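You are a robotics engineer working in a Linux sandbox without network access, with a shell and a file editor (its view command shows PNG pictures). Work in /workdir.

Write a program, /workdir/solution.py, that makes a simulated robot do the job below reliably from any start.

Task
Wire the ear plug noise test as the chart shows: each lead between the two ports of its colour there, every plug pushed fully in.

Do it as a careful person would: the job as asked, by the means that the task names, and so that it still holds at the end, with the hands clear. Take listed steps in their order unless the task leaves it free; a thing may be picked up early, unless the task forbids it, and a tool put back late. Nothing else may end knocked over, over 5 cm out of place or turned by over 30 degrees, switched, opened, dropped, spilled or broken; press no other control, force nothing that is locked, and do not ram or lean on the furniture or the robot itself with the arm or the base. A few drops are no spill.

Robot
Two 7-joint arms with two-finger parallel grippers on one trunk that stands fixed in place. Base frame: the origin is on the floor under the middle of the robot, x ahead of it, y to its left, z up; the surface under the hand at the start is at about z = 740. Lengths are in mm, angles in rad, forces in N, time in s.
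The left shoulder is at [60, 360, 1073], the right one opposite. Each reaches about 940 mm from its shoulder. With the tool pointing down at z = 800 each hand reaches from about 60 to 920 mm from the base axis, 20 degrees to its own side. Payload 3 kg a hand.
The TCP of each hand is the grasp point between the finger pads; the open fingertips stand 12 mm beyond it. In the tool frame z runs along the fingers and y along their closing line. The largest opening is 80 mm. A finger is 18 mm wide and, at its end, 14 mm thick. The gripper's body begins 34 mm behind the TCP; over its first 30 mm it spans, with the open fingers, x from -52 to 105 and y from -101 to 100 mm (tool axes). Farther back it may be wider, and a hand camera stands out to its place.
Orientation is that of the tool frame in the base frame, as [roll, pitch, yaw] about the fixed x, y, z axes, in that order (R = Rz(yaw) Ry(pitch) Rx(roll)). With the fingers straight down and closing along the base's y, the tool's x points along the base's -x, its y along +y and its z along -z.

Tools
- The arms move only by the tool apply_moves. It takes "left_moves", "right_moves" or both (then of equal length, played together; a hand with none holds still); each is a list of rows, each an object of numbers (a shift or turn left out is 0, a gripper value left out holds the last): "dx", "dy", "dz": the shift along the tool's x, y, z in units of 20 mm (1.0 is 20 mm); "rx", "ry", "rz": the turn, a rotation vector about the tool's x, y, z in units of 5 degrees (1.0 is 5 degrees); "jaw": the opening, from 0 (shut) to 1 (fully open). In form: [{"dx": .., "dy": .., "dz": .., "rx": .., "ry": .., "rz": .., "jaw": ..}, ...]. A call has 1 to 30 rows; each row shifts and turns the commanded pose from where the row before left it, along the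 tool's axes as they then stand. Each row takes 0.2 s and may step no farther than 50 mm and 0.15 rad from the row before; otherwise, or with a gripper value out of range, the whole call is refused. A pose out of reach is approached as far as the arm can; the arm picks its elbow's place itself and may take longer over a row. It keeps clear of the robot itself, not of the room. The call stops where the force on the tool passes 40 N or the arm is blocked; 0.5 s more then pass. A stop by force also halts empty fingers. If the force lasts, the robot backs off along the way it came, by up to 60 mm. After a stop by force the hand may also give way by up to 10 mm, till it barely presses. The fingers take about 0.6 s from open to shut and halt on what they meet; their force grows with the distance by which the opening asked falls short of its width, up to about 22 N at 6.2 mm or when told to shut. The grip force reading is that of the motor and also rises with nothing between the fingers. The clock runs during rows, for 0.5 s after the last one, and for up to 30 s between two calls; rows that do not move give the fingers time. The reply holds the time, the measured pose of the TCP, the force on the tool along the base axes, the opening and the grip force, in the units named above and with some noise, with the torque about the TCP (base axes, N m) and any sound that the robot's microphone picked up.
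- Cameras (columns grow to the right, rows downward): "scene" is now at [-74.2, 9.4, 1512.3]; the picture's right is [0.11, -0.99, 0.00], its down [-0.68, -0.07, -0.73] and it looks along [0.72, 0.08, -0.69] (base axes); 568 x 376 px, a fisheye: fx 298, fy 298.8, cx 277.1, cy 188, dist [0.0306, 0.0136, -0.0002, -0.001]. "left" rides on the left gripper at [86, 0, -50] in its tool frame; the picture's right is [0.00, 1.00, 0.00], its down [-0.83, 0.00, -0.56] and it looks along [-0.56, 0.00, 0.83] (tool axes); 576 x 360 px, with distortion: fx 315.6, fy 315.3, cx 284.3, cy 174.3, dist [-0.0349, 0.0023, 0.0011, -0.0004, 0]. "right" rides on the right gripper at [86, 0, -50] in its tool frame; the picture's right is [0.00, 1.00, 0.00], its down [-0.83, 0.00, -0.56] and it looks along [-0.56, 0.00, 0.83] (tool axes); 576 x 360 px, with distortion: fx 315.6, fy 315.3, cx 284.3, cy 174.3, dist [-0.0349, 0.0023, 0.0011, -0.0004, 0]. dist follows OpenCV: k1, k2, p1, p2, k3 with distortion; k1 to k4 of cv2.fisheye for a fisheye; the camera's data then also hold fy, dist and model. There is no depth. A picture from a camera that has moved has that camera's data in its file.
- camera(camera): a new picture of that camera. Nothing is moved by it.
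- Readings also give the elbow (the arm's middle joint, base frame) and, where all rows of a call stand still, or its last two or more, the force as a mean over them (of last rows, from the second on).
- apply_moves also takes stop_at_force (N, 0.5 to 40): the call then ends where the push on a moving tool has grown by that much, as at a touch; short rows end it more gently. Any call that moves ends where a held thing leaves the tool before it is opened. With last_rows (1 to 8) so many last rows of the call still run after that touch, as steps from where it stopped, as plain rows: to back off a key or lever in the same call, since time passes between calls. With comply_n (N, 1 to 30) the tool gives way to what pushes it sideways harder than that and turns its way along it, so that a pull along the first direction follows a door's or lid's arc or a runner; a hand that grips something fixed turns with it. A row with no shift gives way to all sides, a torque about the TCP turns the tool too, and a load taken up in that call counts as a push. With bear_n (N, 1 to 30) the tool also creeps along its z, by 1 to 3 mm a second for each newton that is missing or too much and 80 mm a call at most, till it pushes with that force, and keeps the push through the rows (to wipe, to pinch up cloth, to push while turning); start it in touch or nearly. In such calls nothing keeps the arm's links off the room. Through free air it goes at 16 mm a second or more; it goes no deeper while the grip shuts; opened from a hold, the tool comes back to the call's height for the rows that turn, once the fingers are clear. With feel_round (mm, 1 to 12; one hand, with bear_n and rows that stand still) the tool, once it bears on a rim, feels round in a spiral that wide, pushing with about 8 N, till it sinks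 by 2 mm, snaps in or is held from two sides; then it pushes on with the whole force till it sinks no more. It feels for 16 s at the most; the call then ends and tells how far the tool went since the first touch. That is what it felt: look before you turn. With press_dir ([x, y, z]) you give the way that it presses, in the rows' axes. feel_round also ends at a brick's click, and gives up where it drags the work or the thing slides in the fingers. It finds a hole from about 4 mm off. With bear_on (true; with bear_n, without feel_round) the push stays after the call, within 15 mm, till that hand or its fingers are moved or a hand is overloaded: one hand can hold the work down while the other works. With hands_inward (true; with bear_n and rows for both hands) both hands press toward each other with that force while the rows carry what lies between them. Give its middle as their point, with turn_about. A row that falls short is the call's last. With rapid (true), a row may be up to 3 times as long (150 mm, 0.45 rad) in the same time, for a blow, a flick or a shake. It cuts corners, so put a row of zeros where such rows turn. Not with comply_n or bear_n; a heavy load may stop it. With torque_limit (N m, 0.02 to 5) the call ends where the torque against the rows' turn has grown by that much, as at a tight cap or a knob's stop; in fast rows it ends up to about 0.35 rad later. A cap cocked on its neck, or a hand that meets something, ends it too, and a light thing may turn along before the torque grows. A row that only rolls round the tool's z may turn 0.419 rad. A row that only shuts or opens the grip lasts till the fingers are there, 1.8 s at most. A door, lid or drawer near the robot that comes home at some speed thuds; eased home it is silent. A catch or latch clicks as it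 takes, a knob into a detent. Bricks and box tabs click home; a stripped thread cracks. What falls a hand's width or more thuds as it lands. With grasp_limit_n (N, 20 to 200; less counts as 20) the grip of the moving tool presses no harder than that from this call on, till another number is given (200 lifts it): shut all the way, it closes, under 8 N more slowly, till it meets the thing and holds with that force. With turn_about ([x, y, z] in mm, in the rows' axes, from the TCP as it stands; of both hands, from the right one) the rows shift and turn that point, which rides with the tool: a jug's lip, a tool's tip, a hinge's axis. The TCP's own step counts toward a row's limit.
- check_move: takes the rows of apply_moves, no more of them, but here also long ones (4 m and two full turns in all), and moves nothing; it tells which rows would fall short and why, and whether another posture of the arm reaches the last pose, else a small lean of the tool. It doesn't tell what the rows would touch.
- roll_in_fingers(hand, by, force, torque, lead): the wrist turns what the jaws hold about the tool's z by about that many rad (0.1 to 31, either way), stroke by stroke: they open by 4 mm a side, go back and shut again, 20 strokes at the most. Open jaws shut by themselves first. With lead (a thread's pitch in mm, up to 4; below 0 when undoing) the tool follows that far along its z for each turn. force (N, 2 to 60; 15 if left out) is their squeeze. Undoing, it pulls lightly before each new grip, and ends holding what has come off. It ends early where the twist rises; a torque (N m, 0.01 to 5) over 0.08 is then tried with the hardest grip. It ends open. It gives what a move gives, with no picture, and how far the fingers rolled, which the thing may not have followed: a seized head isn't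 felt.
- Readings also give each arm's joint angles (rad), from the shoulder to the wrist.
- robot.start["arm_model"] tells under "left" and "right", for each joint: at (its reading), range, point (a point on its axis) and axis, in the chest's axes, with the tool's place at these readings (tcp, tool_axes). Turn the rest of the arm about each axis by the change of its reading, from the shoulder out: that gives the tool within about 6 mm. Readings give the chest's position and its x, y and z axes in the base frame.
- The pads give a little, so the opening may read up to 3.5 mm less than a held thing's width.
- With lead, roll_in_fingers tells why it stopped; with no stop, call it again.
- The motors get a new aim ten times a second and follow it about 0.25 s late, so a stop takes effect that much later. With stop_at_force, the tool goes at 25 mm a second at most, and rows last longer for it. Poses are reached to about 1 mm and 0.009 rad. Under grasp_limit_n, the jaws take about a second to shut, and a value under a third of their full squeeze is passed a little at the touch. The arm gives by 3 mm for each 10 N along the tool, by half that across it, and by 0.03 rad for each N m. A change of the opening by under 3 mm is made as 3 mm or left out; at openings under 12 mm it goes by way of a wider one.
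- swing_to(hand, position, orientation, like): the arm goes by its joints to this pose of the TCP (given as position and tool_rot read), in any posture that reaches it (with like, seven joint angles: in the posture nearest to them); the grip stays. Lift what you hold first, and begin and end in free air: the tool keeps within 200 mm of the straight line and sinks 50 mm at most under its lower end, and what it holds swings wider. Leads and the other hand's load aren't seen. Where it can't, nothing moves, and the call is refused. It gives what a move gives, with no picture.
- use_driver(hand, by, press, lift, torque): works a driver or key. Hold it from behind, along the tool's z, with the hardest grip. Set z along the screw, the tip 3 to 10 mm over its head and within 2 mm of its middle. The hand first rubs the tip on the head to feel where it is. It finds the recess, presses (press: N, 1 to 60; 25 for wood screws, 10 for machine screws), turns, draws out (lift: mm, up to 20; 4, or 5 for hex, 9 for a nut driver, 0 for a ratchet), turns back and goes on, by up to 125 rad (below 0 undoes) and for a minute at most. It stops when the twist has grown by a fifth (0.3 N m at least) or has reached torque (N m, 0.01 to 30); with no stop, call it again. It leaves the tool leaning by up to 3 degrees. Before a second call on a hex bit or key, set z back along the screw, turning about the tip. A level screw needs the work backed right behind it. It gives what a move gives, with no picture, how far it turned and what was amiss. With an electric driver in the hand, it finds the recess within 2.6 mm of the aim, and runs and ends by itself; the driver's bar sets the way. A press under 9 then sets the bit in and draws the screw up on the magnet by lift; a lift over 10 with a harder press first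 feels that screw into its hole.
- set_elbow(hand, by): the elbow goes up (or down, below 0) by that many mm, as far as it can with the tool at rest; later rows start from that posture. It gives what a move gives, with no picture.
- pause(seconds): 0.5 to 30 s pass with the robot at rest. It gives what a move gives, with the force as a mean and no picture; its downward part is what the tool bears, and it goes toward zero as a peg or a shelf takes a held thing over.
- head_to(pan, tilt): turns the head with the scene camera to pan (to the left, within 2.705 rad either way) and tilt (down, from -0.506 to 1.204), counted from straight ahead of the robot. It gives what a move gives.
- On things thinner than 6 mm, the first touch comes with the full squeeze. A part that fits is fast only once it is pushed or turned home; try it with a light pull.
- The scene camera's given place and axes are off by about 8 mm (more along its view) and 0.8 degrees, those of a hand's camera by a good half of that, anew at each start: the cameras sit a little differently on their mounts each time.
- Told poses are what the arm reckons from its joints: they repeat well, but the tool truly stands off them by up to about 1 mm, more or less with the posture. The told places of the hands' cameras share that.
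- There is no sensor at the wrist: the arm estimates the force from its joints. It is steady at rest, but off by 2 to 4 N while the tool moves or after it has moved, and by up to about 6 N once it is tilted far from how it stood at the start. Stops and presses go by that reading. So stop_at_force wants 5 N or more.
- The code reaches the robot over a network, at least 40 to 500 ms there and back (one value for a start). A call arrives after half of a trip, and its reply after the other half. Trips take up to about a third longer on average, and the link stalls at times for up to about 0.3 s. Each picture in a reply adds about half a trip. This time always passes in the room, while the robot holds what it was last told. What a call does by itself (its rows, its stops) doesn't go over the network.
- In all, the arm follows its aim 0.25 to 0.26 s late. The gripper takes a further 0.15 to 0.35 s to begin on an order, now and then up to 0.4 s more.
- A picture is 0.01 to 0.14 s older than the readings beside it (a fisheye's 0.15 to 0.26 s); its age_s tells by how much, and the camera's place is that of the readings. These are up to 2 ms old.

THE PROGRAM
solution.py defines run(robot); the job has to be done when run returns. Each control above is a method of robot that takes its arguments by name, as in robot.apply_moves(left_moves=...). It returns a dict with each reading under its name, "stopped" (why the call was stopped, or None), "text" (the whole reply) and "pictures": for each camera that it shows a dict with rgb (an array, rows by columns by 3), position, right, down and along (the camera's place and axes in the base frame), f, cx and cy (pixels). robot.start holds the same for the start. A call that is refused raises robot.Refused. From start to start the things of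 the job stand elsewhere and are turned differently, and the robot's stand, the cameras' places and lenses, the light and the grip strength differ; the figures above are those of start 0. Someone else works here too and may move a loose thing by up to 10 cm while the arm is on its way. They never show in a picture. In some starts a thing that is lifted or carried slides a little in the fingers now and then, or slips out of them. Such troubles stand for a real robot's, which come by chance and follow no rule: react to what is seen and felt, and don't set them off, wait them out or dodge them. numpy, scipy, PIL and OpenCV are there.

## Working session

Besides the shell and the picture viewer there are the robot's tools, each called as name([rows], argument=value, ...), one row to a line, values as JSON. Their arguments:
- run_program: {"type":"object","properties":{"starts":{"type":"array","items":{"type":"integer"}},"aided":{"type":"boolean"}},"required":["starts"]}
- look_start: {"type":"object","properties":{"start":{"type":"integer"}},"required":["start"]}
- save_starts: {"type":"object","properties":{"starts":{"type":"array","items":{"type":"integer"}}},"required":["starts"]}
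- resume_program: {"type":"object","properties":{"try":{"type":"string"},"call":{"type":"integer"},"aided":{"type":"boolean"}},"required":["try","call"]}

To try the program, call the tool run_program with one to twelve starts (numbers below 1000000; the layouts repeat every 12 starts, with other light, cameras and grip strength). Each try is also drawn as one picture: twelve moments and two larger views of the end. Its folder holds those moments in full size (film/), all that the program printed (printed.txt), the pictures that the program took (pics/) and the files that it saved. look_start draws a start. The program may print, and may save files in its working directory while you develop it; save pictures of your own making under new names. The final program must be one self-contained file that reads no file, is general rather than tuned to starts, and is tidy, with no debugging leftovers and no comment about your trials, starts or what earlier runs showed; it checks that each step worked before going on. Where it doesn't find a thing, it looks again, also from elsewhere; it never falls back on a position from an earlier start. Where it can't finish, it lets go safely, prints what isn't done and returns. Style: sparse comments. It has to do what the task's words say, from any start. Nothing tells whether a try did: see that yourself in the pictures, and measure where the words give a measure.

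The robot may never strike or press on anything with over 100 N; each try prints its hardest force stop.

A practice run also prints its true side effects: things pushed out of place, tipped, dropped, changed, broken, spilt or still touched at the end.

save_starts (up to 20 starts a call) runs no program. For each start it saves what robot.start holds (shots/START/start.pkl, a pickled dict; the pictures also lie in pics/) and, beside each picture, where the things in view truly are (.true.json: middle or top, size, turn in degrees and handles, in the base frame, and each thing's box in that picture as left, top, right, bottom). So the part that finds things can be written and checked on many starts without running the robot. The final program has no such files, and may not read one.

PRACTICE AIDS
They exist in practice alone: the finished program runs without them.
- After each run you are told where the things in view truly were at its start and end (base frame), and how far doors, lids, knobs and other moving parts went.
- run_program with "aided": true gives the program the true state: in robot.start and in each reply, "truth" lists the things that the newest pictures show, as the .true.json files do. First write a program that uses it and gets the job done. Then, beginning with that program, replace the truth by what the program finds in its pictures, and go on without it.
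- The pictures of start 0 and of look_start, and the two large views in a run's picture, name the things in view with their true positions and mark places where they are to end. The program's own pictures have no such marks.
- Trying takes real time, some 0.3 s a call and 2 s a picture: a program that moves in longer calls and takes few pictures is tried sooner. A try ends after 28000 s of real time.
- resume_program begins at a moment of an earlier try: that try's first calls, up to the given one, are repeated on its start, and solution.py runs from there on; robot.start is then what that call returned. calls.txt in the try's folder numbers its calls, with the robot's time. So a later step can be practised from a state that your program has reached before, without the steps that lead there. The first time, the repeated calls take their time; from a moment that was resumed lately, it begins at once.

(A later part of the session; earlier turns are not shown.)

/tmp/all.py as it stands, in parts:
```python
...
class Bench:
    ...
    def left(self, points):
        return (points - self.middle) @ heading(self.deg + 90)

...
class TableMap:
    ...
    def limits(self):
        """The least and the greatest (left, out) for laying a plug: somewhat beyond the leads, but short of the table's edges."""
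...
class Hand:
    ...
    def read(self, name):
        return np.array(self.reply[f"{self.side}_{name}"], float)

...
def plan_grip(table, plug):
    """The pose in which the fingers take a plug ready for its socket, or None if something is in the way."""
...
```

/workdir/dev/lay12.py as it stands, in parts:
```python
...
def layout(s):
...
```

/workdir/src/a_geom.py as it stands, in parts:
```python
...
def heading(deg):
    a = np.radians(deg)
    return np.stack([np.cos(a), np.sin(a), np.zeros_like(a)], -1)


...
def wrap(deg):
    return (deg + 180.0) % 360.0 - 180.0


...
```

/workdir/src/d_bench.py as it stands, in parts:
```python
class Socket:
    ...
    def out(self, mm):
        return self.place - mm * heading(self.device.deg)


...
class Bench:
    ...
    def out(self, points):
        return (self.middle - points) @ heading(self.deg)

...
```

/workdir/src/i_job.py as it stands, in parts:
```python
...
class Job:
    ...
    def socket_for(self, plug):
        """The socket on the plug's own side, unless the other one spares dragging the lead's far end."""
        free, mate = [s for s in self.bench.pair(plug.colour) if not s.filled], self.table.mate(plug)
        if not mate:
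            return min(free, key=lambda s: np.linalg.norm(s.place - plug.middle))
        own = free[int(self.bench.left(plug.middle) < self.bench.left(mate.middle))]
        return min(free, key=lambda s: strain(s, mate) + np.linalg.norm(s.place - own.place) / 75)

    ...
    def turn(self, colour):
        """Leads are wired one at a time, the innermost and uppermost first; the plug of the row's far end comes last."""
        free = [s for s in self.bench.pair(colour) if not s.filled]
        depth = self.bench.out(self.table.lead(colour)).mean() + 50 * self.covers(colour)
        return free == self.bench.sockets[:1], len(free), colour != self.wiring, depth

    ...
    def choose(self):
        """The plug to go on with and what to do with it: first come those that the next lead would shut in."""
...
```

```bash
cd /workdir && cat src/e_map.py src/g_hand.py
```

```text
Plug = namedtuple("Plug", "colour middle deg score cable")


def outline_score(view, colour, middles, degs, radius):
    """How well level plug bodies at these poses fit the edge of their colour in a picture (1 at best)."""
    axis = heading(degs)[:, None]
    sight = (middles - view.eye)[:, None]
    side = np.cross(axis, sight)
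    side /= np.linalg.norm(side, axis=2, keepdims=True)
    rim = np.cross(side, axis)
    rim *= -np.sign(np.sum(rim * sight, 2, keepdims=True) * np.sum(axis * sight, 2, keepdims=True) + 1e-9)
    run, arc = np.linspace(-0.9, 0.9, 8), np.radians(np.linspace(25, 155, 6))
    on_axis = np.concatenate([run, run, np.ones(6), -np.ones(6)])[:, None]
    on_side = np.concatenate([np.ones(8), -np.ones(8), np.cos(arc), np.cos(arc)])[:, None]
    on_rim = np.concatenate([np.zeros(16), np.sin(arc), -np.sin(arc)])[:, None]
    outward = np.where(np.abs(on_axis) == 1, on_axis * axis, on_side * side)
    edge = middles[:, None] + on_axis * BODY / 2 * axis + radius * (on_side * side + on_rim * rim)
    steps = np.array([0.5, 1.2, 2.2, 3.4])
    points = edge[:, :, None] + outward[:, :, None] * np.concatenate([-steps, steps])[:, None]
    cover = np.clip(tint(view.sample(view.chroma, points), colour) / 0.6, 0, 1)
    return (cover[..., :4] - cover[..., 4:]).mean((1, 2))


def fit_plug(view, colour, start, radius):
    """Middle, bearing of the pin and score of the plug that lies near `start`."""
    middle, deg = at_height(start, TABLE + radius), 0.0
    for shift, turns in ((3.0, np.arange(0, 180, 15)), (1.5, 5 * np.arange(-2, 3)), (0.5, 2 * np.arange(-2, 3)),
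                         (0.2, 0.7 * np.arange(-2, 3))):
        dx, dy, turn = (g.ravel() for g in np.meshgrid(np.arange(-2, 3), np.arange(-2, 3), turns))
        middles = middle + shift * np.column_stack([dx, dy, 0 * dx])
        scores = outline_score(view, colour, middles, deg + turn, radius)
        middle, deg = middles[scores.argmax()], deg + turn[scores.argmax()]

    def tail(d):
        """Evidence of the dark relief and of the cable on the side that `d` points to."""
        cable = lattice(middle, heading(d + 90), np.arange(-7, 7.1), heading(d), np.arange(28, 40, 2.0))
        relief = lattice(middle, heading(d + 90), np.arange(-2.5, 2.6), heading(d), np.arange(18, 23.0))
        return tint(view.sample(view.chroma, cable), colour).max(1).mean() - 0.6 * view.sample(view.log, relief).mean()

    return middle, wrap(deg + 180 * (tail(deg) > tail(deg + 180))), scores.max()


def fit_seated(view, socket):
    """How far a plug stands out of a socket beyond its seat, and the score of that fit."""
    deg = socket.device.deg
    proud, side = (g.ravel() for g in np.meshgrid(np.arange(-14, socket.kind.pin, 0.5), np.arange(-5, 5.1, 0.5)))
    middles = socket.out(BODY / 2) - np.outer(proud, heading(deg)) + np.outer(side, heading(deg + 90))
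    scores = outline_score(view, socket.colour, middles, np.full(len(middles), deg), socket.kind.radius)
    return proud[scores.argmax()], scores.max()


def fit_held(view, colour, centre, deg, radius):
    """Middle of the rear face of a plug that is seen from behind near `centre`, and the score of that fit."""
    arc, steps = np.radians(np.arange(-40, 221, 10)), np.array([0.25, 0.6, 1.1])
    spokes = np.outer(np.cos(arc), heading(deg + 90)) + np.outer(np.sin(arc), UP)
    rim = spokes[:, None] * (radius + np.concatenate([-steps, steps]))[:, None]
    grid = np.array(list(product(range(-4, 5), repeat=3))) @ np.array([2 * heading(deg), 0.6 * heading(deg + 90), UP])
    for scale in (1.0, 0.3, 0.1):
        centres = centre + scale * grid
        cover = np.clip(tint(view.sample(view.chroma, centres[:, None, None] + rim), colour) / 0.6, 0, 1)
        scores = (cover[..., :3] - cover[..., 3:]).mean((1, 2))
        centre = centres[scores.argmax()]
    return centre, scores.max()


class TableMap:
    """The leads as they lie before the devices, at 1 mm a cell, from a row of pictures and maybe a `close` one."""

    def __init__(self, bench, views, close=None):
        self.bench, self.views = bench, views
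        self.corner = np.array([-520.0, -40.0])
        self.points = lattice(bench.point(*self.corner, TABLE + 3), heading(bench.deg + 90), np.arange(1040),
                              -heading(bench.deg), np.arange(400))
        self.sources = views + ([close] if close else [])
        chromas = np.array([view.sample(view.chroma, self.points) for view in self.sources])
        shown = np.array([view.shows(self.points) for view in self.sources])
        distances = np.array([np.where(seen & ~self.hidden(view), np.linalg.norm(self.points - view.eye, axis=2), np.inf)
                              for view, seen in zip(self.sources, shown)])
        self.source, self.seen = distances.argmin(0), np.isfinite(distances.min(0))
        c = np.take_along_axis(chromas, self.source[None, ..., None], 0)[0] * self.seen[..., None]
        narrow = stand_out(c, 51)
        self.tints = {k: np.minimum(tint(narrow, k), tint(c, k)) for k in PIGMENTS}
        aloft = np.zeros(self.seen.shape, bool)
        for colour in {s.colour for s in bench.sockets if s.filled}:
            layers = tint(chromas[:len(views)], colour) * shown[:len(views)]
            flat = np.where(shown[:len(views)].sum(0) > 1, cv2.dilate(self.match(layers, (0, 3, 6)), np.ones((3, 3))), 1)
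            flat = np.minimum(self.tints[colour], flat)
            raised = self.match(layers * (self.gap_to(flat > 0.3) > 4), range(9, 42, 3)) * (bench.out(self.points) > 30)
            self.tints[colour] = np.maximum(flat, raised)
            aloft |= raised > 0.3
        self.plugs = [p for colour in PIGMENTS for p in self.find_plugs(colour)]
        self.gaps = {k: self.gap_to(self.cells_of(k)) for k in PIGMENTS}
        self.gap_aloft = self.gap_to(aloft)

    def match(self, layers, heights):
        """Where two of the pictures' layers agree on a thing at one of these heights."""
        matches = []
        for height in heights:
            warped = []
            for view, layer in zip(self.views, layers):
                scale = 1 / (1 - height / (view.eye[2] - TABLE - 3))
                warp = np.column_stack([scale * np.eye(2), (1 - scale) * self.cell(view.eye)])
                warped.append(cv2.warpAffine(layer, warp, layer.shape[::-1], flags=cv2.INTER_LINEAR | cv2.WARP_INVERSE_MAP))
            matches.append(np.sort(warped, 0)[-2])
        return np.max(matches, 0)

    def cell(self, points):
        return np.stack([self.bench.left(points), self.bench.out(points)], -1) - self.corner

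    def at(self, image, points):
        return lookup(image, self.cell(points))

    def draw(self, mask, points):
        cv2.fillConvexPoly(mask, cv2.convexHull(np.round(self.cell(points)).astype(np.int32)), 1)

    def hidden(self, view):
        mask = np.zeros(self.points.shape[:2], np.uint8)
        for block in self.bench.blocks():
            rays = block.corners() - view.eye
            self.draw(mask, view.eye + rays * ((TABLE - view.eye[2]) / np.minimum(rays[:, 2], -20))[:, None])
        return cv2.dilate(mask, np.ones((5, 5), np.uint8)) > 0

    def footprint(self, plugs):
        mask = np.zeros(self.points.shape[:2], np.uint8)
        for plug in plugs:
            kind = self.bench.pair(plug.colour)[0].kind
            for back, front, half in ((-BODY / 2, BODY / 2, kind.radius), (-BODY / 2 - RELIEF, BODY / 2 + kind.pin, 3.5)):
                self.draw(mask, lattice(plug.middle, heading(plug.deg), [back, front],
                                        heading(plug.deg + 90), [-half, half]).reshape(-1, 3))
        return mask > 0

    def cells_of(self, colour):
        labels, _ = ndimage.label(self.tints[colour] > 0.24, np.ones((3, 3)))
        large = np.bincount(labels.ravel()) > 25
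        return (large[labels] & (labels > 0)) | self.footprint([p for p in self.plugs if p.colour == colour])

    @staticmethod
    def gap_to(mask):
        return np.minimum(cv2.distanceTransform((~mask).astype(np.uint8), cv2.DIST_L2, 5), 500)

    def gap_to_plugs(self, but=None):
        return self.gap_to(self.footprint([p for p in self.plugs if p is not but]))

    def gap(self, but=None):
        """Distance of each cell from the nearest lead, leaving out the one of colour `but`."""
        return np.min([g for colour, g in self.gaps.items() if colour != but], 0)

    def limits(self):
        """The least and the greatest (left, out) for laying a plug: somewhat beyond the leads, but short of the table's edges."""
        cells = self.cell(np.vstack([self.lead(p.colour) for p in self.plugs] + [s.out(60) for s in self.bench.sockets]))
        (near, inner), (far, outer) = cells.min(0).astype(int), cells.max(0).astype(int)
        shades = np.array([view.sample(view.log, self.points) for view in self.sources])

        def steps(axis):
            contrast = np.abs(ndimage.correlate1d(shades, np.repeat([0.25, 0, -0.25], [4, 9, 4]), axis))
            return np.where(self.seen, np.take_along_axis(contrast, self.source[None], 0)[0], 1)

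        def room(profile, most):
            return np.argmax(np.append(profile[10:most], 1) > 0.25)

        front, ends = np.percentile(steps(1)[:, near:far], 70, 1), np.percentile(steps(2)[inner + 40:outer], 70, 0)
        return (self.corner + (near - room(ends[near::-1], 70), inner),
                self.corner + (far + room(ends[far:], 150), outer + room(front[outer:], 70)))

    def with_legs(self, colour):
        """The map as it will be once a lead hangs from both its sockets."""
        table, legs = copy(self), np.zeros(self.seen.shape, np.uint8)
        table.bench = deepcopy(self.bench)
        for socket in table.bench.pair(colour):
            socket.filled, deg = True, socket.device.deg
            self.draw(legs, lattice(socket.place, heading(deg + 90), [-10, 10], -heading(deg), [0, 135]).reshape(-1, 3))
        gap = self.gap_to(legs > 0)
        table.gap_aloft, table.gaps = np.minimum(self.gap_aloft, gap), {**self.gaps, colour: np.minimum(self.gaps[colour], gap)}
        return table

    def mate(self, plug):
        return next((p for p in self.plugs if p.colour == plug.colour and p is not plug), None)

    def lead(self, colour):
        """Points of a loose lead, 1 mm apart."""
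        cables = [np.vstack([p.middle, p.cable]) for p in self.plugs if p.colour == colour]
        return np.vstack([c[:-1] + f * np.diff(c, axis=0) for c in cables for f in (0, 0.25, 0.5, 0.75)])

    def lies_on(self, top, colour):
        points = self.lead(colour)
        return (self.at(self.tints[top], points) > np.maximum(self.at(self.tints[colour], points), 0.25)).sum() >= 3

    def find_plugs(self, colour):
        pair = self.bench.pair(colour)
        rows, cols = peaks(cv2.GaussianBlur(np.clip(self.tints[colour] / 0.6, 0, 1), (0, 0), 4.5), 21, 0.42)
        found = []
        for r, k in zip(rows[:7], cols[:7]):
            if self.seen[r, k]:
                found.append(fit_plug(self.sources[self.source[r, k]], colour, self.points[r, k], pair[0].kind.radius))
        plugs = []
        for middle, deg, score in sorted(found, key=lambda f: -f[2]):
            if score > 0.42 and all(np.linalg.norm(middle - p.middle) > 11 for p in plugs):
                plugs.append(Plug(colour, middle, deg, score, self.trace(colour, middle, deg)))
        return plugs[:sum(not s.filled for s in pair)]

    def trace(self, colour, middle, deg):
        """Points of the cable, 4 mm apart, from the end of a plug's relief on."""
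        image = cv2.GaussianBlur(np.minimum(self.tints[colour], 0.8), (0, 0), 1.0)
        deg, turns, ahead = deg + 180, np.arange(-30, 31, 2.0), np.arange(3.0, 16.0, 2.0)
        path, blind = [at_height(middle + (BODY / 2 + RELIEF) * heading(deg), TABLE + CABLE_RADIUS)], 0
        while len(path) < 75 and blind < 6:
            support = self.at(image, path[-1] + heading(deg + turns)[:, None] * ahead[:, None]).mean(1)
            best = np.argmax(support - 0.002 * np.abs(turns))
            deg += turns[best]
            path.append(path[-1] + 4 * heading(deg))
            blind = 0 if self.at(image, path[-1]) > 0.15 else blind + 1
        return np.array(path[:len(path) - blind])


Pose = namedtuple("Pose", "place deg tilt")

SHOULDER = np.array([60.0, 360.0, 1073.0])
WRIST_RANGE = (-195.0, 88.0)


def wrist_turn(deg):
    """The same bearing, counted so that the wrist never turns through its stop."""
    return wrap(deg - np.mean(WRIST_RANGE)) + np.mean(WRIST_RANGE)


def within_reach(places, degs, tilts):
    wrists = places - 215 * tool(degs, tilts)[..., 2]
    degs = wrist_turn(degs)
    return (degs > WRIST_RANGE[0]) & (degs < WRIST_RANGE[1]) & (np.linalg.norm(wrists - SHOULDER, axis=-1) < 790)


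def shifted(pose, by):
    return pose._replace(place=pose.place + by)


def fingertip_drop(tilt):
    return 12 * np.cos(np.radians(tilt)) + 9 * np.abs(np.sin(np.radians(tilt)))


def hand_outline(opening):
    """Points on the gripper, its side box, its camera and the wrist, in tool axes."""
    def spread(sections, ys):
        return [(x, y, z) for x, z in sections for y in ys]

    half = opening / 2
    ring = np.radians(np.arange(0, 360, 20))
    return np.array(spread([(-20, -34), (-10, -34), (0, -34), (10, -34), (20, -34), (-30, -70), (30, -70), (-30, -100)],
                           np.linspace(-101, 101, 25))
                    + spread([(-52, -41), (-36, -41), (-52, -63), (-52, -85)], np.linspace(-20, 20, 5))
                    + spread([(93, -48), (105, -67), (72, -62), (87, -82), (55, -90)], (-15, 0, 15))
                    + spread([(-9, 12), (9, 12), (-10, -3), (10, -3)], (-half - 15, -half, half, half + 15))
                    + spread([(-11, -18), (11, -18)], (-half - 26, -half - 13, -half, half, half + 13, half + 26))
                    + [(45 * np.cos(a), 45 * np.sin(a), z) for a in ring for z in (-112, -140, -170)])


def clearance(bench, places, degs, tilts, opening):
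    """The gap between the hand at each of these poses and the devices with their plugs."""
    points = np.asarray(places)[..., None, :] + hand_outline(opening) @ np.swapaxes(tool(degs, tilts), -1, -2)
    return bench.distance(points).min(-1)


class Hand:
    def __init__(self, robot, side):
        self.robot, self.side, self.reply = robot, side, robot.start
        self.aim = self.place, self.axes
        self.pose = Pose(self.place, bearing(np.cross(self.axes[:, 1], UP)), 0.0)
        self.snaps = 0

    def read(self, name):
        return np.array(self.reply[f"{self.side}_{name}"], float)

    @property
    def place(self):
        return self.read("position")

    @property
    def axes(self):
        return Rotation.from_euler("xyz", self.read("tool_rot")).as_matrix()

    @property
    def opening(self):
        return float(self.read("opening"))

    def rows(self, poses, step, turn=0.14):
        (place, axes), last, rows = self.aim, self.pose._replace(place=self.aim[0]), []
        for pose in poses:
            sweep = wrist_turn(pose.deg) - wrist_turn(last.deg)
            parts = int(np.ceil(max(np.linalg.norm(pose.place - last.place) / step,
                                    np.radians(np.hypot(sweep, pose.tilt - last.tilt)) / turn, 1)))
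            for f in np.arange(1, parts + 1) / parts:
                shift = last.place + f * (pose.place - last.place) - place
                goal = tool(last.deg + f * sweep, last.tilt + f * (pose.tilt - last.tilt))
                spin = Rotation.from_matrix(axes.T @ goal).as_rotvec()
                pieces = int(np.linalg.norm(spin) / (turn + 0.005)) + 1
                for _ in range(pieces):
                    numbers = np.concatenate([axes.T @ shift / 20, np.degrees(spin) / 5]) / pieces
                    rows.append(dict(zip(("dx", "dy", "dz", "rx", "ry", "rz"), numbers.tolist())))
                    place, axes = place + shift / pieces, axes @ Rotation.from_rotvec(spin / pieces).as_matrix()
            last = pose
        return rows

    def play(self, rows, **options):
        for i in range(0, len(rows), 30):
            self.reply = self.robot.apply_moves(**{f"{self.side}_moves": rows[i:i + 30]}, **options)
            log('   play', len(rows), options, self.place, 'F', self.read('contact_force'), 'op', self.opening, 'q', self.read('joint angles'), self.reply.get('heard', ''), str(self.reply['stopped'] or '').replace('the force on the tool changed by as much as was asked','TOUCH')[:260], quiet=True)  #DBG
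            self.snaps += "snap" in str(self.reply.get("heard"))
            if self.reply["stopped"]:
                return False
        return True

    def can_reach(self, pose):
        rows = self.rows([pose], 150, 0.4)
        return "fall short" not in self.robot.check_move(**{f"{self.side}_moves": rows})["text"]

    def go(self, *poses, opening=None, step=45):
        """Moves through free air; raises Setback if the hand doesn't get there."""
        for _ in range(3):
            rows = self.rows(poses, step)
            if opening is not None:
                rows[0]["jaw"] = opening / 80
            arrived = self.play(rows)
            self.pose, poses = poses[-1], poses[-1:]
            self.aim = self.pose.place, tool(self.pose.deg, self.pose.tilt)
            turned_off = Rotation.from_matrix(self.axes.T @ self.aim[1]).magnitude()
            if arrived and np.linalg.norm(self.place - self.pose.place) < 2.2 and turned_off < 0.02:
                return
            self.aim = self.place, self.axes
            if not arrived:
                break
        self.stay()
        raise Setback("the hand did not get to where it was sent")

    def stay(self):
        """Takes the measured pose as the one to go on from."""
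        deg = bearing(np.cross(self.axes[:, 1], UP))
        self.aim = self.place, self.axes
        self.pose = Pose(self.place, deg, np.degrees(np.arctan2(self.axes[:, 2] @ heading(deg), -self.axes[2, 2])))

    def tow(self, poses):
        """Moves slowly with a lead in hand; if that pulls twice at the same spot, backs off and raises Setback."""
        way, done, last_stop = [self.pose, *poses], 0, np.full(3, np.inf)
        while not self.play(self.rows(way[done + 1:] or way[-1:], 26), stop_at_force=9):
            self.stay()
            done += int(np.argmin([np.linalg.norm(pose.place - self.place) for pose in way[done:]]))
            if self.opening < 0.5:
                raise Setback("the lead slipped out of the fingers")
            if np.linalg.norm(self.place - last_stop) < 20:
                self.go(way[max(done - 2, 0)], step=12)
                raise Setback("the lead is caught on something")
            last_stop = self.place
        self.pose, self.aim = way[-1], (way[-1].place, tool(way[-1].deg, way[-1].tilt))
        if np.linalg.norm(self.place - self.pose.place) > 2.2:
            self.stay()
            self.go(way[-1], step=20)

    def swing(self, pose, rolled=False):
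        """Goes to a pose by the joints and tells whether the arm could.

        It ends with the elbow up, or else `rolled` over, in which posture the fingers can point farther ahead."""
        azimuth, axes = np.radians(bearing(pose.place - SHOULDER)), tool(pose.deg, pose.tilt)
        like = [-azimuth, 0.1, 0.0, 2.0, 0.0, 1.3, np.radians(wrist_turn(pose.deg)) - azimuth]
        if rolled:
            like = [-azimuth - 1.2, 1.2, 1.1, 2.2, -2.4, 0.8, 1.3]
        try:
            self.reply = self.robot.swing_to(hand=self.side, position=pose.place.tolist(), like=like,
                                             orientation=Rotation.from_matrix(axes).as_euler("xyz").tolist())
        except self.robot.Refused as e:
            log('   swing refused', e)  #DBG
            return False
        log('   swing', self.place - pose.place, np.degrees(Rotation.from_matrix(self.axes.T @ axes).as_rotvec()), 'q', self.read('joint angles'), self.reply['stopped'] or '')  #DBG
        if self.reply["stopped"]:
            self.stay()
            return False
        self.aim, self.pose = (pose.place, axes), pose
        return True

    def settle(self, pose):
        """Goes to a pose and takes out what the arm's own tracking leaves over."""
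        self.go(pose, step=20)
        for _ in range(3):
            if np.linalg.norm(self.place - pose.place) > 0.5:
                self.aim = self.place, self.aim[1]
                self.go(pose)

    def feel(self, by, force, step=2.0, ease=0.0):
        """Moves straight, creeping over the last `ease` mm, until the push has grown by `force`; tells whether it did."""
        start, shares = self.aim[0], 1 - np.linspace(ease, 0, int(ease / 0.7) + 1) / np.linalg.norm(by)
        free = self.play(self.rows([self.pose._replace(place=start + f * by) for f in shares], step), stop_at_force=force)
        done = 1.0 if free else (self.place - start) @ by / (by @ by)
        self.aim = start + done * by, self.aim[1]
        self.pose = self.pose._replace(place=self.aim[0])
        return not free

    def grip(self, opening):
        self.play([{"jaw": opening / 80}])
        return self.opening
```

```bash
cd /workdir && cat dev/lay12.py dev/off.py dev/sum.py dev/pics.py dev/build.py; cat src/a_geom.py src/d_bench.py
```

```text
exec(open('/workdir/dev/off.py').read())
RAIL=[505,505,555,555,555,505,555,605,605,505,555,605]
def layout(s):
    fs=sorted(glob.glob('runs/008_start%d/pics/*_left.png'%s))[1:]
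    mount=np.load('dev/mount%d.npy'%s); b=bench008(s); views=[load(f,mount) for f in fs[:3]]
    old=[(d.face,d.deg) for d in b.devices]
    if s==2: b.devices[0].face=b.devices[0].face+60*heading(45)
    for d in b.devices: d.face=d.face+(RAIL[s]-d.depth-d.face@heading(-45))*heading(-45); d.deg=-45
    b.align(); new=[(d.face,d.deg) for d in b.devices]
    for d,o in zip(b.devices,old): d.face,d.deg=o
    M=TableMap(b,views)
    for d,o in zip(b.devices,new): d.face,d.deg=o
    return M
if __name__=='__main__' and len(sys.argv)>1:
  out=[]
  for s in range(12):
    M=layout(s); b=M.bench; im=np.zeros(M.points.shape,np.float32)
    for i,v in enumerate(M.sources): im[M.source==i]=v.sample(v.rgb,M.points[M.source==i])
    im=np.ascontiguousarray(np.clip(im*190/np.percentile(im,80),0,255).astype(np.uint8)); I=lambda p: tuple(int(round(x)) for x in M.cell(p))
    for d in b.devices: cv2.polylines(im,[np.array([I(c) for c in d.block.corners()[[0,2,6,4]]])],True,(255,0,255),1)
    for k in b.sockets: cv2.circle(im,I(k.place),4,COL[k.colour],-1)
    for o in (100,200,300): cv2.line(im,(0,o+40),(1040,o+40),(0,0,0),1)
    for p in M.plugs:
        g=plan_grip(M,p)
        if g is not None: cv2.circle(im,I(g.place),9,(255,255,255),2)
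    cv2.putText(im,str(s),(950,80),0,1,(0,0,0),2)
    print(s,' '.join('%s(%.0f,%.0f)'%(p.colour[0],b.left(p.middle),b.out(p.middle)) for p in sorted(M.plugs,key=lambda p:(b.left(p.middle)>-50,b.out(p.middle)))))
    out.append(cv2.resize(im[25:360,130:1030],None,fx=.75,fy=.75,interpolation=cv2.INTER_AREA))
  save('/tmp/m.png',tile(out,2))
import sys,glob,json,re,importlib.util,pickle
import numpy as np, cv2
np.set_printoptions(precision=2,suppress=True,linewidth=200)
src=''.join(open(f).read() for f in sorted(glob.glob('/workdir/src/*.py')))
open('/tmp/all.py','w').write(src)
exec(compile(src,'/tmp/all.py','exec'))
def load(path,mount):
    path=path.replace('.png','')
    d=json.load(open(path+'.json')); d['rgb']=cv2.imread(path+'.png')[...,::-1].copy()
    return View(d,mount)
def save(f,im): cv2.imwrite(f,np.ascontiguousarray(np.clip(im,0,255).astype(np.uint8)[...,::-1]) if im.ndim==3 else im)
def truth(s):
    T={}
    for c in ['scene','left','right']:
        for t in json.load(open('/workdir/shots/%d/pics/000_%s.true.json'%(s%12,c)))['things']:
            if 'size' in t: T[(t['name'],tuple(t['centre']))]=t
    return list(T.values())
def tile(ims,cols):
    h=max(i.shape[0] for i in ims); w=max(i.shape[1] for i in ims)
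    ims=[np.pad(i,((0,h-i.shape[0]),(0,w-i.shape[1]),(0,0))) for i in ims]
    while len(ims)%cols: ims.append(np.zeros_like(ims[0]))
    return np.vstack([np.hstack(ims[i:i+cols]) for i in range(0,len(ims),cols)])
COL=dict(red=(255,0,0),yellow=(255,255,0),green=(0,255,0),blue=(0,120,255))
def drawmap(M):
    im=np.zeros(M.points.shape,np.float32)
    for i,v in enumerate(M.sources): im[M.source==i]=v.sample(v.rgb,M.points[M.source==i])*.7*M.seen[M.source==i][:,None]
    for k in PIGMENTS: im[M.gaps[k]==0]=np.array(COL[k])*.75
    im[M.gap_aloft==0]=im[M.gap_aloft==0]*.6+100
    im=np.ascontiguousarray(im.astype(np.uint8))
    I=lambda p: tuple(int(round(x)) for x in M.cell(p))
    for p in M.plugs:
        cv2.arrowedLine(im,I(p.middle),I(p.middle+50*heading(p.deg)),(255,255,255),1)
        for q in p.cable[::2]: cv2.circle(im,I(q),1,(255,255,255),-1)
    return im
def bench008(s):
    P=np.load('dev/ports%d.npy'%s); m=np.array([t for t in truth(s) if t['name']=='level meter'][0]['centre'])
    if len(P)==7: P=np.vstack([at_height(m+340*heading(45)+52*heading(135),780.5),P])
    b=Bench(at_height(P.mean(0),740),-45.); i=0
    for d in b.devices:
        p=P[i:i+len(d.sockets)]; i+=len(p); d.face=p.mean(0); d.deg=bearing(p[0]-p[-1])-90 if len(p)>1 else -45
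    b.align()
    for so,c in zip(b.sockets,'yellow blue red yellow blue red green green'.split()): so.colour=c
    return b
def runpics(run):
    r=glob.glob('/workdir/runs/%s*'%run)[0]; L=open(r+'/log.txt').read()
    mount=np.array(eval(re.findall(r'mount (\[.*\])',L)[0]))
    fs=[f for f in sorted(glob.glob(r+'/pics/*.png'),key=lambda f:int(f.split('/')[-1].split('_')[0])) if not f.split('/')[-1].startswith('000')]
    return r,L,mount,fs
def state(run,n,filled=None):
    """bench and views of map number n"""
    r,L,mount,fs=runpics(run)
    st=pickle.load(open(glob.glob(r+'/map%02d*.pkl'%n)[0],'rb'))
    b=Bench(st['middle'],st['deg'])
    for d,(f,deg) in zip(b.devices,st['devices']): d.face,d.deg=f,deg
    for s,(c,f,h) in zip(b.sockets,st['sockets']): s.colour,s.filled,s.home=c,f,h
    return b,[load(fs[i-1],mount) for i in st['views']],st
import sys,glob,re
for d in sys.argv[1:]:
    for r in sorted(glob.glob('/workdir/runs/%s*'%d)):
        print('==',r.split('/')[-1])
        for l in open(r+'/log.txt'):
            l=l.rstrip().replace('np.float64','')
            if l.startswith('   play') and ('40 N' in l or 'blocked' in l): print(l[:260])
            elif l.startswith('   swing refused'): print(l[:200])
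            elif l.startswith(('   play','  picture','   swing','  inspect ','MAP','  down')) and 'closer' not in l: continue
            else: print(re.sub(r' +',' ',l).replace("'",'')[:330])
        print(open(r+'/printed.txt').read()[-700:])
import sys,glob,subprocess
# pics.py run cols scale gain n...
r=glob.glob('/workdir/runs/%s*'%sys.argv[1])[0]
fs=[f for f in sorted(glob.glob(r+'/pics/*.png'),key=lambda f:int(f.split('/')[-1].split('_')[0])) if not f.split('/')[-1].startswith('000')]
sel=[fs[int(a)-1] if a.isdigit() else glob.glob(r+'/map%02d*.jpg'%int(a[1:]))[0] for a in sys.argv[5:]]
subprocess.run(['python3','/workdir/dev/mont.py','/tmp/m.png']+sys.argv[2:5]+sel)
import glob,sys
src=''.join(open(f).read() for f in sorted(glob.glob('/workdir/src/*.py')))
if 'final' in sys.argv: src=''.join(l for l in src.splitlines(True) if '#DBG' not in l)
compile(src,'solution.py','exec')
open('/workdir/solution.py','w').write(src); print(len(src.splitlines()),'lines')
"""Wire the ear plug noise test: four leads, eight plugs, as the chart shows."""
from collections import Counter, defaultdict, namedtuple
from contextlib import suppress
from copy import copy, deepcopy
from itertools import product

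import cv2
import numpy as np
from scipy import ndimage
from scipy.optimize import least_squares
from scipy.spatial.distance import pdist
from scipy.spatial.transform import Rotation

UP = np.array([0.0, 0.0, 1.0])
TABLE = 740.0
SOCKET_HEIGHT = 40.5
RING = 10.0
BODY = 30.0
RELIEF = 10.0
CABLE_RADIUS = 2.2
CABLE_LENGTH = 390.0

Kind = namedtuple("Kind", "radius pin")
JACK, MINI, POWER = Kind(7.5, 30.0), Kind(6.0, 14.0), Kind(6.0, 10.0)

# Name, width, depth, height and sockets (name, place to the left of the middle, plug), from left to right.
DEVICES = (
    ("speaker", 90, 100, 153, (("INPUT", 0, MINI),)),
    ("test ears", 130, 100, 94, (("LEFT", 30, JACK), ("RIGHT", -30, JACK))),
    ("level meter", 220, 108, 118, (("TONE", 78, MINI), ("LEFT", 26, JACK), ("RIGHT", -26, JACK), ("POWER", -78, POWER))),
    ("battery pack", 90, 110, 88, (("POWER", 0, POWER),)),
)

# Hue, hue tolerance (degrees) and full strength in log chroma.
PIGMENTS = {"red": (35, 18, 1.3), "yellow": (84, 11, 1.6), "green": (172, 28, 0.62), "blue": (243, 22, 1.1)}


class Setback(Exception):
    """A step did not work; the job goes on from a new look."""


np.set_printoptions(precision=1, suppress=True, linewidth=200)  #DBG
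def log(*a, quiet=False):  #DBG
    with open('log.txt', 'a') as f: print(*a, file=f)  #DBG
def heading(deg):
    a = np.radians(deg)
    return np.stack([np.cos(a), np.sin(a), np.zeros_like(a)], -1)


def bearing(v):
    return float(np.degrees(np.arctan2(v[1], v[0])))


def wrap(deg):
    return (deg + 180.0) % 360.0 - 180.0


def at_height(p, z):
    return np.array([p[0], p[1], z], float)


def tool(deg, tilt):
    """Tool axes with the fingers leaning by `tilt` toward the bearing `deg`, the camera trailing."""
    angles = np.stack(np.broadcast_arrays(deg, np.negative(tilt)), -1)
    return Rotation.from_euler("ZY", angles, degrees=True).as_matrix() @ np.diag([-1.0, 1.0, -1.0])


def chroma(rgb):
    """Colour without brightness, taking the lighter half of the picture as grey."""
    r, g, b = np.moveaxis(np.log(cv2.GaussianBlur(rgb, (0, 0), 0.7) + 4), -1, 0)
    c = np.dstack([0.866 * (r - g), (r + g) / 2 - b])
    return c - np.median(c[g >= np.median(g)], 0)


def stand_out(c, width):
    """Chroma less that of the surroundings, so that only narrow things keep theirs."""
    coded = np.clip(c * 100 + 128, 0, 255).astype(np.uint8)
    return c - (np.dstack([cv2.medianBlur(coded[..., i].copy(), width) for i in (0, 1)]) - 127.5) / 100


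def tint(c, colour):
    """How strongly the chroma `c` shows a colour: about 1 on it, 0.3 at its edge."""
    hue, tolerance, full = PIGMENTS[colour]
    off = np.abs(wrap(np.degrees(np.arctan2(c[..., 1], c[..., 0])) - hue))
    return (np.hypot(c[..., 0], c[..., 1]) / full * np.clip(3 - 2 * off / tolerance, 0, 1)).astype(np.float32)


class View:
    """A picture with its camera; `mount` is the shared correction of the camera's told place."""

    def __init__(self, pic, mount):
        self.pic, self.mount = pic, mount
        self.rgb = np.asarray(pic["rgb"], np.float32)
        self.log = np.log(cv2.GaussianBlur(self.rgb.mean(2), (0, 0), 0.6) + 8)
        self.chroma = chroma(self.rgb)
        self.told = np.array(pic["position"], float)
        self.told_axes = Rotation.from_matrix(np.column_stack([pic["right"], pic["down"], pic["along"]])).as_matrix()
        self.dist = np.array(pic["dist"], float)
        self.fisheye = pic["model"] == "fisheye"
        self.K = np.array([[pic["f"], 0, pic["cx"]], [0, pic["fy"], pic["cy"]], [0, 0, 1]], float)

    @property
    def eye(self):
        return self.told + self.told_axes @ self.mount[:3]

    @property
    def axes(self):
        return self.told_axes @ Rotation.from_rotvec(self.mount[3:]).as_matrix()

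    def project(self, points):
        q = (np.asarray(points, float) - self.eye) @ self.axes
        x, y, z, k = q[..., 0], q[..., 1], q[..., 2], self.dist
        if self.fisheye:
            r = np.maximum(np.hypot(x, y), 1e-9)
            t = np.arctan2(r, z)
            s = t * (1 + t**2 * (k[0] + t**2 * (k[1] + t**2 * (k[2] + t**2 * k[3])))) / r
            a, b = x * s, y * s
        else:
            z = np.maximum(z, 0.3 * np.hypot(x, y) + 1e-3)
            x, y = x / z, y / z
            r2 = np.minimum(x * x + y * y, 3.0)
            s = 1 + r2 * (k[0] + r2 * (k[1] + r2 * k[4]))
            a = x * s + 2 * k[2] * x * y + k[3] * (r2 + 2 * x * x)
            b = y * s + k[2] * (r2 + 2 * y * y) + 2 * k[3] * x * y
        return np.stack([self.K[0, 0] * a + self.K[0, 2], self.K[1, 1] * b + self.K[1, 2]], -1)

    def rays(self, pixels):
        undistort = cv2.fisheye.undistortPoints if self.fisheye else cv2.undistortPoints
        xy = undistort(np.asarray(pixels, float).reshape(-1, 1, 2), self.K, self.dist)[:, 0]
        d = np.column_stack([xy, np.ones(len(xy))]) @ self.axes.T
        return d / np.linalg.norm(d, axis=1, keepdims=True)

    def on_plane(self, pixels, point, normal):
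        d = self.rays(pixels)
        return self.eye + d * ((point - self.eye) @ normal / (d @ normal))[:, None]

    def shows(self, points, margin=4):
        """True where points fall in the picture, clear of the band that the fingers may cover."""
        u, v = np.moveaxis(self.project(points), -1, 0)
        h, w = self.log.shape
        return (u > margin) & (u < w - margin) & (v > margin) & (v < (h if self.fisheye else 0.77 * h) - margin)

    def sample(self, image, points):
        return lookup(image, self.project(points))


def lookup(image, pixels):
    flat = np.asarray(pixels, np.float32).reshape(-1, 2)
    padded = np.zeros((-(-len(flat) // 1024) * 1024, 2), np.float32)
    padded[:len(flat)] = flat
    out = cv2.remap(image, padded.reshape(-1, 1024, 2), None, cv2.INTER_LINEAR, borderMode=cv2.BORDER_REPLICATE)
    return out.reshape((-1,) + image.shape[2:])[:len(flat)].reshape(pixels.shape[:-1] + image.shape[2:])


def lattice(origin, ex, xs, ey, ys):
    return origin + np.asarray(xs)[None, :, None] * ex + np.asarray(ys)[:, None, None] * ey



class Socket:
    def __init__(self, device, name, offset, kind):
        self.device, self.offset, self.kind = device, offset, kind
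        self.name = f"{device.name} {name}"
        self.colour, self.filled, self.home = None, False, False
        self.proud = 0.0

    @property
    def place(self):
        return self.device.face + self.offset * heading(self.device.deg + 90)

    def out(self, mm):
        return self.place - mm * heading(self.device.deg)


class Device:
    def __init__(self, name, width, depth, height, sockets):
        self.name, self.width, self.depth, self.height = name, width, depth, height
        self.sockets = [Socket(self, *s) for s in sockets]
        self.face, self.deg = None, None

    @property
    def block(self):
        return Block(self.face, self.deg, self.width, self.depth, TABLE, TABLE + self.height)


class Block(namedtuple("Block", "front deg width depth low high")):
    """An upright box, given by the middle of its front and the bearing into it."""

    def distance(self, points):
        """How far points are from the box, or from the column beneath it; negative inside."""
        q = points - self.front
        side = np.abs(q @ heading(self.deg + 90)) - self.width / 2
        deep = np.abs(q @ heading(self.deg) - self.depth / 2) - self.depth / 2
        return np.maximum(np.maximum(side, deep), points[..., 2] - self.high)

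    def corners(self):
        return np.array([at_height(self.front + s * self.width / 2 * heading(self.deg + 90) + d * heading(self.deg), z)
                         for s in (-1, 1) for d in (0, self.depth) for z in (self.low, self.high)])


class Bench:
    """The row of devices; `middle` lies on the line of their faces and `deg` is the bearing into them."""

    def __init__(self, middle, deg):
        self.middle, self.deg = middle, deg
        self.devices = [Device(*d) for d in DEVICES]
        self.sockets = [s for d in self.devices for s in d.sockets]

    def point(self, left, out, z):
        return at_height(self.middle + left * heading(self.deg + 90) - out * heading(self.deg), z)

    def left(self, points):
        return (points - self.middle) @ heading(self.deg + 90)

    def out(self, points):
        return (self.middle - points) @ heading(self.deg)

    def align(self):
        """Lays the row's line through the sockets."""
        places = np.array([s.place for s in self.sockets])
        self.deg -= np.degrees(np.arctan(np.polyfit(self.left(places), -self.out(places), 1)[0]))
        along = self.left(places)
        self.middle = self.point((along.min() + along.max()) / 2, self.out(places).mean(), TABLE)

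    def blocks(self):
        found = [d.block for d in self.devices if d.face is not None]
        chart, reach = Block(self.point(0, -95, TABLE), self.deg, 700, 100, TABLE, TABLE + 400), BODY + RELIEF
        return found + [chart] + [Block(s.out(reach), s.device.deg, 17, reach, s.place[2] - 8.5, s.place[2] + 8.5)
                                  for s in self.sockets if s.filled]

    def distance(self, points):
        return np.min([block.distance(points) for block in self.blocks()], 0)

    def pair(self, colour):
        return [s for s in self.sockets if s.colour == colour]
```

```bash
cd /workdir && sed -n 286,335p src/i_job.py; mkdir -p old/src_019b && cp src/*.py old/src_019b/ && cat > dev/t30.py <<'EOF'
exec(open('/workdir/dev/lay12.py').read().split("if __name__")[0])
import time
class H:
    def can_reach(self,p): return True
for s in map(int,sys.argv[1:]):
    M=layout(s); b=M.bench
    J=Job.__new__(Job); J.bench,J.table,J.hand=b,M,H(); J.limits=M.limits()
    J.failures,J.presses,J.tried=Counter(),Counter(),defaultdict(list); J.wiring=None
    t=time.time()
    order=sorted({p.colour for p in M.plugs},key=J.turn)
    c=J.choose()
    print(s,'order',[(k,round(J.turn(k)[3])) for k in order],'%.1fs'%(time.time()-t))
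    print('   ',' '.join('%s(%.0f,%.0f,%.0f)%s'%(p.colour[0],b.left(p.middle),b.out(p.middle),wrap(p.deg-b.deg),'G' if plan_grip(M,p) is not None else '') for p in M.plugs))
    if c is None: print('   NONE'); continue
    p,st=c
    if isinstance(st,Pinch):
        lay=st.lay; d=lay.deg+180*(not st.forward); q=lay.place+(st.overhang+25)*heading(d)
        print('    wiring',J.wiring,'fetch',p.colour,'(%.0f,%.0f)'%(b.left(p.middle),b.out(p.middle)),'over',st.overhang,'cost %.1f'%st.cost,'to (%.0f,%.0f,%.0f)'%(b.left(q),b.out(q),wrap(d-b.deg)))
    else: print('    wiring',J.wiring,'grip',p.colour,'(%.0f,%.0f)'%(b.left(p.middle),b.out(p.middle)),J.socket_for(p).name)
EOF
rm -f log.txt; python3 dev/t30.py 0 1 2 3 4 5 6 7 8 9 10 11; grep "shut in" log.txt | head -60
```

```text
    def look_closer(self, plug, step):
        """Looks down on the plug and on where the fingers are to go; gives the plug as it lies now."""
        pose = step.pose if isinstance(step, Pinch) else step
        spot = (plug.middle + 2 * pose.place) / 3
        for height in range(110, 260, 15):
            above = Pose(at_height(spot + (80 - 0.55 * height) * heading(pose.deg), TABLE + height), pose.deg, 10.0)
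            if clearance(self.bench, *above, 80) > 25:
                break
        self.table = TableMap(self.bench, self.table.views, self.look(above, 80))
        near = [p for p in self.table.plugs if p.colour == plug.colour and np.linalg.norm(p.middle - plug.middle) < 12]
        dump(self, 'close')  #DBG
        if not near:
            raise Setback(f"the {plug.colour} plug is not where it was")
        return near[0]

    def reach_down(self, pose, opening):
        """Brings the open fingers down to a pose, feeling for the table and for what lies on it."""
        hand = self.hand
        height = next((h for h in range(45, 200, 15) if clearance(self.bench, pose.place + h * UP, *pose[1:], 80) > 25), 200)
        self.travel(shifted(pose, max(height, 90) * UP), opening)
        hand.go(shifted(pose, height * UP))
        if not hand.feel((22 - height) * UP, 9, step=10):
            hand.settle(shifted(pose, 20 * UP))
            hand.feel(-22.5 * UP, 6, step=3, ease=9.6)
        log('  down: off', hand.place - pose.place)  #DBG
        if hand.place[2] > pose.place[2] + 2.6:
            raise Setback("the fingers met something above the table")
        if pose.place[2] > TABLE + fingertip_drop(pose.tilt) + 1:
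            hand.settle(pose._replace(place=at_height(pose.place, max(pose.place[2], hand.place[2] + 0.5))))

    def carry(self, way, colour, slack=CABLE_LENGTH - 65):
        """Follows poses with a lead in hand, cutting corners that its plugged end would not allow."""
        fixed, last, poses = anchor(self.bench, colour), self.hand.pose, []
        for pose in way:
            parts = int(np.linalg.norm(pose.place - last.place) / 25) + 1
            for f in np.arange(1, parts + 1) / parts:
                place = last.place + f * (pose.place - last.place)
                if fixed is not None:
                    tether = max(slack, np.linalg.norm(self.hand.place - fixed))
                    flat = at_height(place - fixed, 0)
                    allowed = np.sqrt(max(tether**2 - (place[2] - fixed[2]) ** 2, 1))
                    place = place - flat * max(0, 1 - allowed / (np.linalg.norm(flat) + 1e-6))
                poses.append(Pose(place, wrist_turn(last.deg) + f * (wrist_turn(pose.deg) - wrist_turn(last.deg)),
                                  last.tilt + f * (pose.tilt - last.tilt)))
            last = pose
        self.hand.tow(poses + way[-1:])

    def lane(self, start, goal, colour):
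        """Poses from `start` to `goal` that keep off the faces and go round the leads already in place."""
0 order [('red', 44), ('blue', 66), ('green', 153), ('yellow', 174)] 2.0s
    r(339,46,92) r(-120,40,-89) y(316,160,88)G y(-143,187,-94)G g(242,150,89) g(-217,157,-91)G b(178,51,90) b(-280,74,-92)
    wiring red fetch red (339,46) over 32.0 cost 3.6 to (220,100,49)
1 order [('blue', 92), ('red', 132), ('green', 163), ('yellow', 209)] 1.1s
    r(318,61,84) r(-139,71,-83) y(345,170,106)G y(-95,39,-78) g(250,222,119)G g(-194,158,-91)G b(-265,122,-96)G b(183,30,67)
    wiring blue fetch red (-139,71) over 24.0 cost 2.9 to (-92,201,-95)
2 order [('blue', 85), ('red', 148), ('green', 195), ('yellow', 220)] 0.7s
    r(-217,81,-89) r(240,110,94) y(191,155,88) y(-265,180,-94) g(-364,210,-93)G g(94,171,83) b(-348,96,-91) b(107,61,88)
    wiring blue fetch red (-217,81) over 116.0 cost 5.3 to (-179,136,-70)
3 order [('blue', 58), ('red', 137), ('green', 163), ('yellow', 191)] 1.2s
    r(275,149,93)G r(-183,124,-88)G y(337,198,92)G y(-122,182,-88) g(185,169,91) g(-274,157,-88) b(-277,51,-89) b(182,64,93)
    wiring blue fetch blue (182,64) over 32.0 cost 4.2 to (40,91,40)
4 order [('blue', 48), ('red', 104), ('green', 159), ('yellow', 200)] 1.5s
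    r(216,107,90)G r(-244,101,-89) y(-184,222,-96)G y(273,177,86)G g(-301,161,-90)G g(159,158,90)G b(-259,39,-89) b(201,55,94)
    wiring blue fetch blue (201,55) over 40.0 cost 5.3 to (110,228,91)
5 order [('blue', 65), ('red', 107), ('yellow', 179), ('green', 204)] 1.7s
    r(181,119,94)G r(-278,95,-87) y(287,165,83)G y(-172,169,-87)G g(156,224,96)G g(-302,178,-83)G b(237,66,89) b(-222,62,-89)
    wiring blue fetch blue (-222,62) over 48.0 cost 4.5 to (-234,138,-99)
6 order [('blue', 99), ('green', 129), ('red', 154), ('yellow', 212)] 2.5s
    r(224,100,89) r(-236,106,-91) y(310,184,92)G y(-146,135,-87) g(-64,65,-97) g(-237,137,-84) b(-251,38,-87) b(208,60,94)
    wiring blue fetch blue (208,60) over 48.0 cost 4.3 to (134,200,88)
7 order [('blue', 77), ('red', 98), ('green', 138), ('yellow', 192)] 0.9s
    r(-194,91,-87) r(265,106,91)G y(-249,194,-90)G y(210,191,90)G g(-288,140,-89)G g(171,137,90)G b(169,77,92) b(-291,75,-90)
    wiring blue fetch red (-194,91) over 116.0 cost 7.3 to (-148,232,-92)
8 order [('red', 59), ('blue', 85), ('green', 150), ('yellow', 194)] 1.0s
    r(314,79,95) r(-143,38,-87) y(271,204,93)G y(-187,183,-87)G g(291,156,91)G g(-168,146,-89)G b(199,81,89) b(-260,87,-90)
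    wiring red fetch blue (199,81) over 88.0 cost 7.8 to (139,236,91)
9 order [('blue', 63), ('red', 105), ('green', 152), ('yellow', 205)] 1.8s
    r(-290,111,-92)G r(169,98,89) y(193,209,91)G y(-267,201,-89)G g(288,168,94)G g(-170,138,-87) b(-275,72,-92) b(184,51,89)
    wiring blue fetch blue (-275,72) over 28.0 cost 5.3 to (-224,163,-83)
10 order [('blue', 61), ('red', 110), ('yellow', 152), ('green', 194)] 1.5s
    r(192,110,87) r(-268,92,-85) y(-113,191,-101) y(339,112,77)G g(-265,211,-95) g(194,177,87)G b(222,81,97) b(-236,36,-84)
    wiring blue fetch blue (-236,36) over 60.0 cost 4.3 to (-214,141,-95)
11 order [('blue', 74), ('red', 91), ('green', 155), ('yellow', 172)] 1.8s
    r(-143,107,-94) r(314,74,85) y(333,160,87)G y(-125,185,-94) g(173,143,88) g(-285,167,-92)G b(172,32,76) b(-283,92,-91)
    wiring blue fetch blue (172,32) over 36.0 cost 4.0 to (139,205,96)
  shut in? green 242.0 1.0 1.0
  shut in? blue 178.0 6.7 7.3
  shut in? blue -280.0 2.5 2.5
  shut in? red 318.0 2.1 2.1
  shut in? red -139.0 2.2 inf
  shut in? red -217.0 3.9 5.6
  shut in? red -244.0 1.5 1.5
  shut in? red 181.0 0.0 0.3
  shut in? red -278.0 2.3 2.3
  shut in? green -64.0 3.1 3.3
  shut in? green -237.0 0.8 0.8
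  shut in? red 224.0 1.5 2.2
  shut in? red -236.0 1.2 1.2
  shut in? yellow -146.0 1.0 1.0
  shut in? red -194.0 4.3 6.5
  shut in? blue 199.0 5.4 7.1
  shut in? red 169.0 1.4 1.5
  shut in? green -170.0 1.0 1.0
  shut in? red 192.0 1.5 1.9
  shut in? red -268.0 1.7 1.7
  shut in? red -143.0 1.9 1.9
  shut in? red 314.0 2.0 2.9
  shut in? green 173.0 1.0 1.6
```

```bash
cd /workdir && python3 dev/lay12.py go >/dev/null; echo ok
```

```text
ok
```

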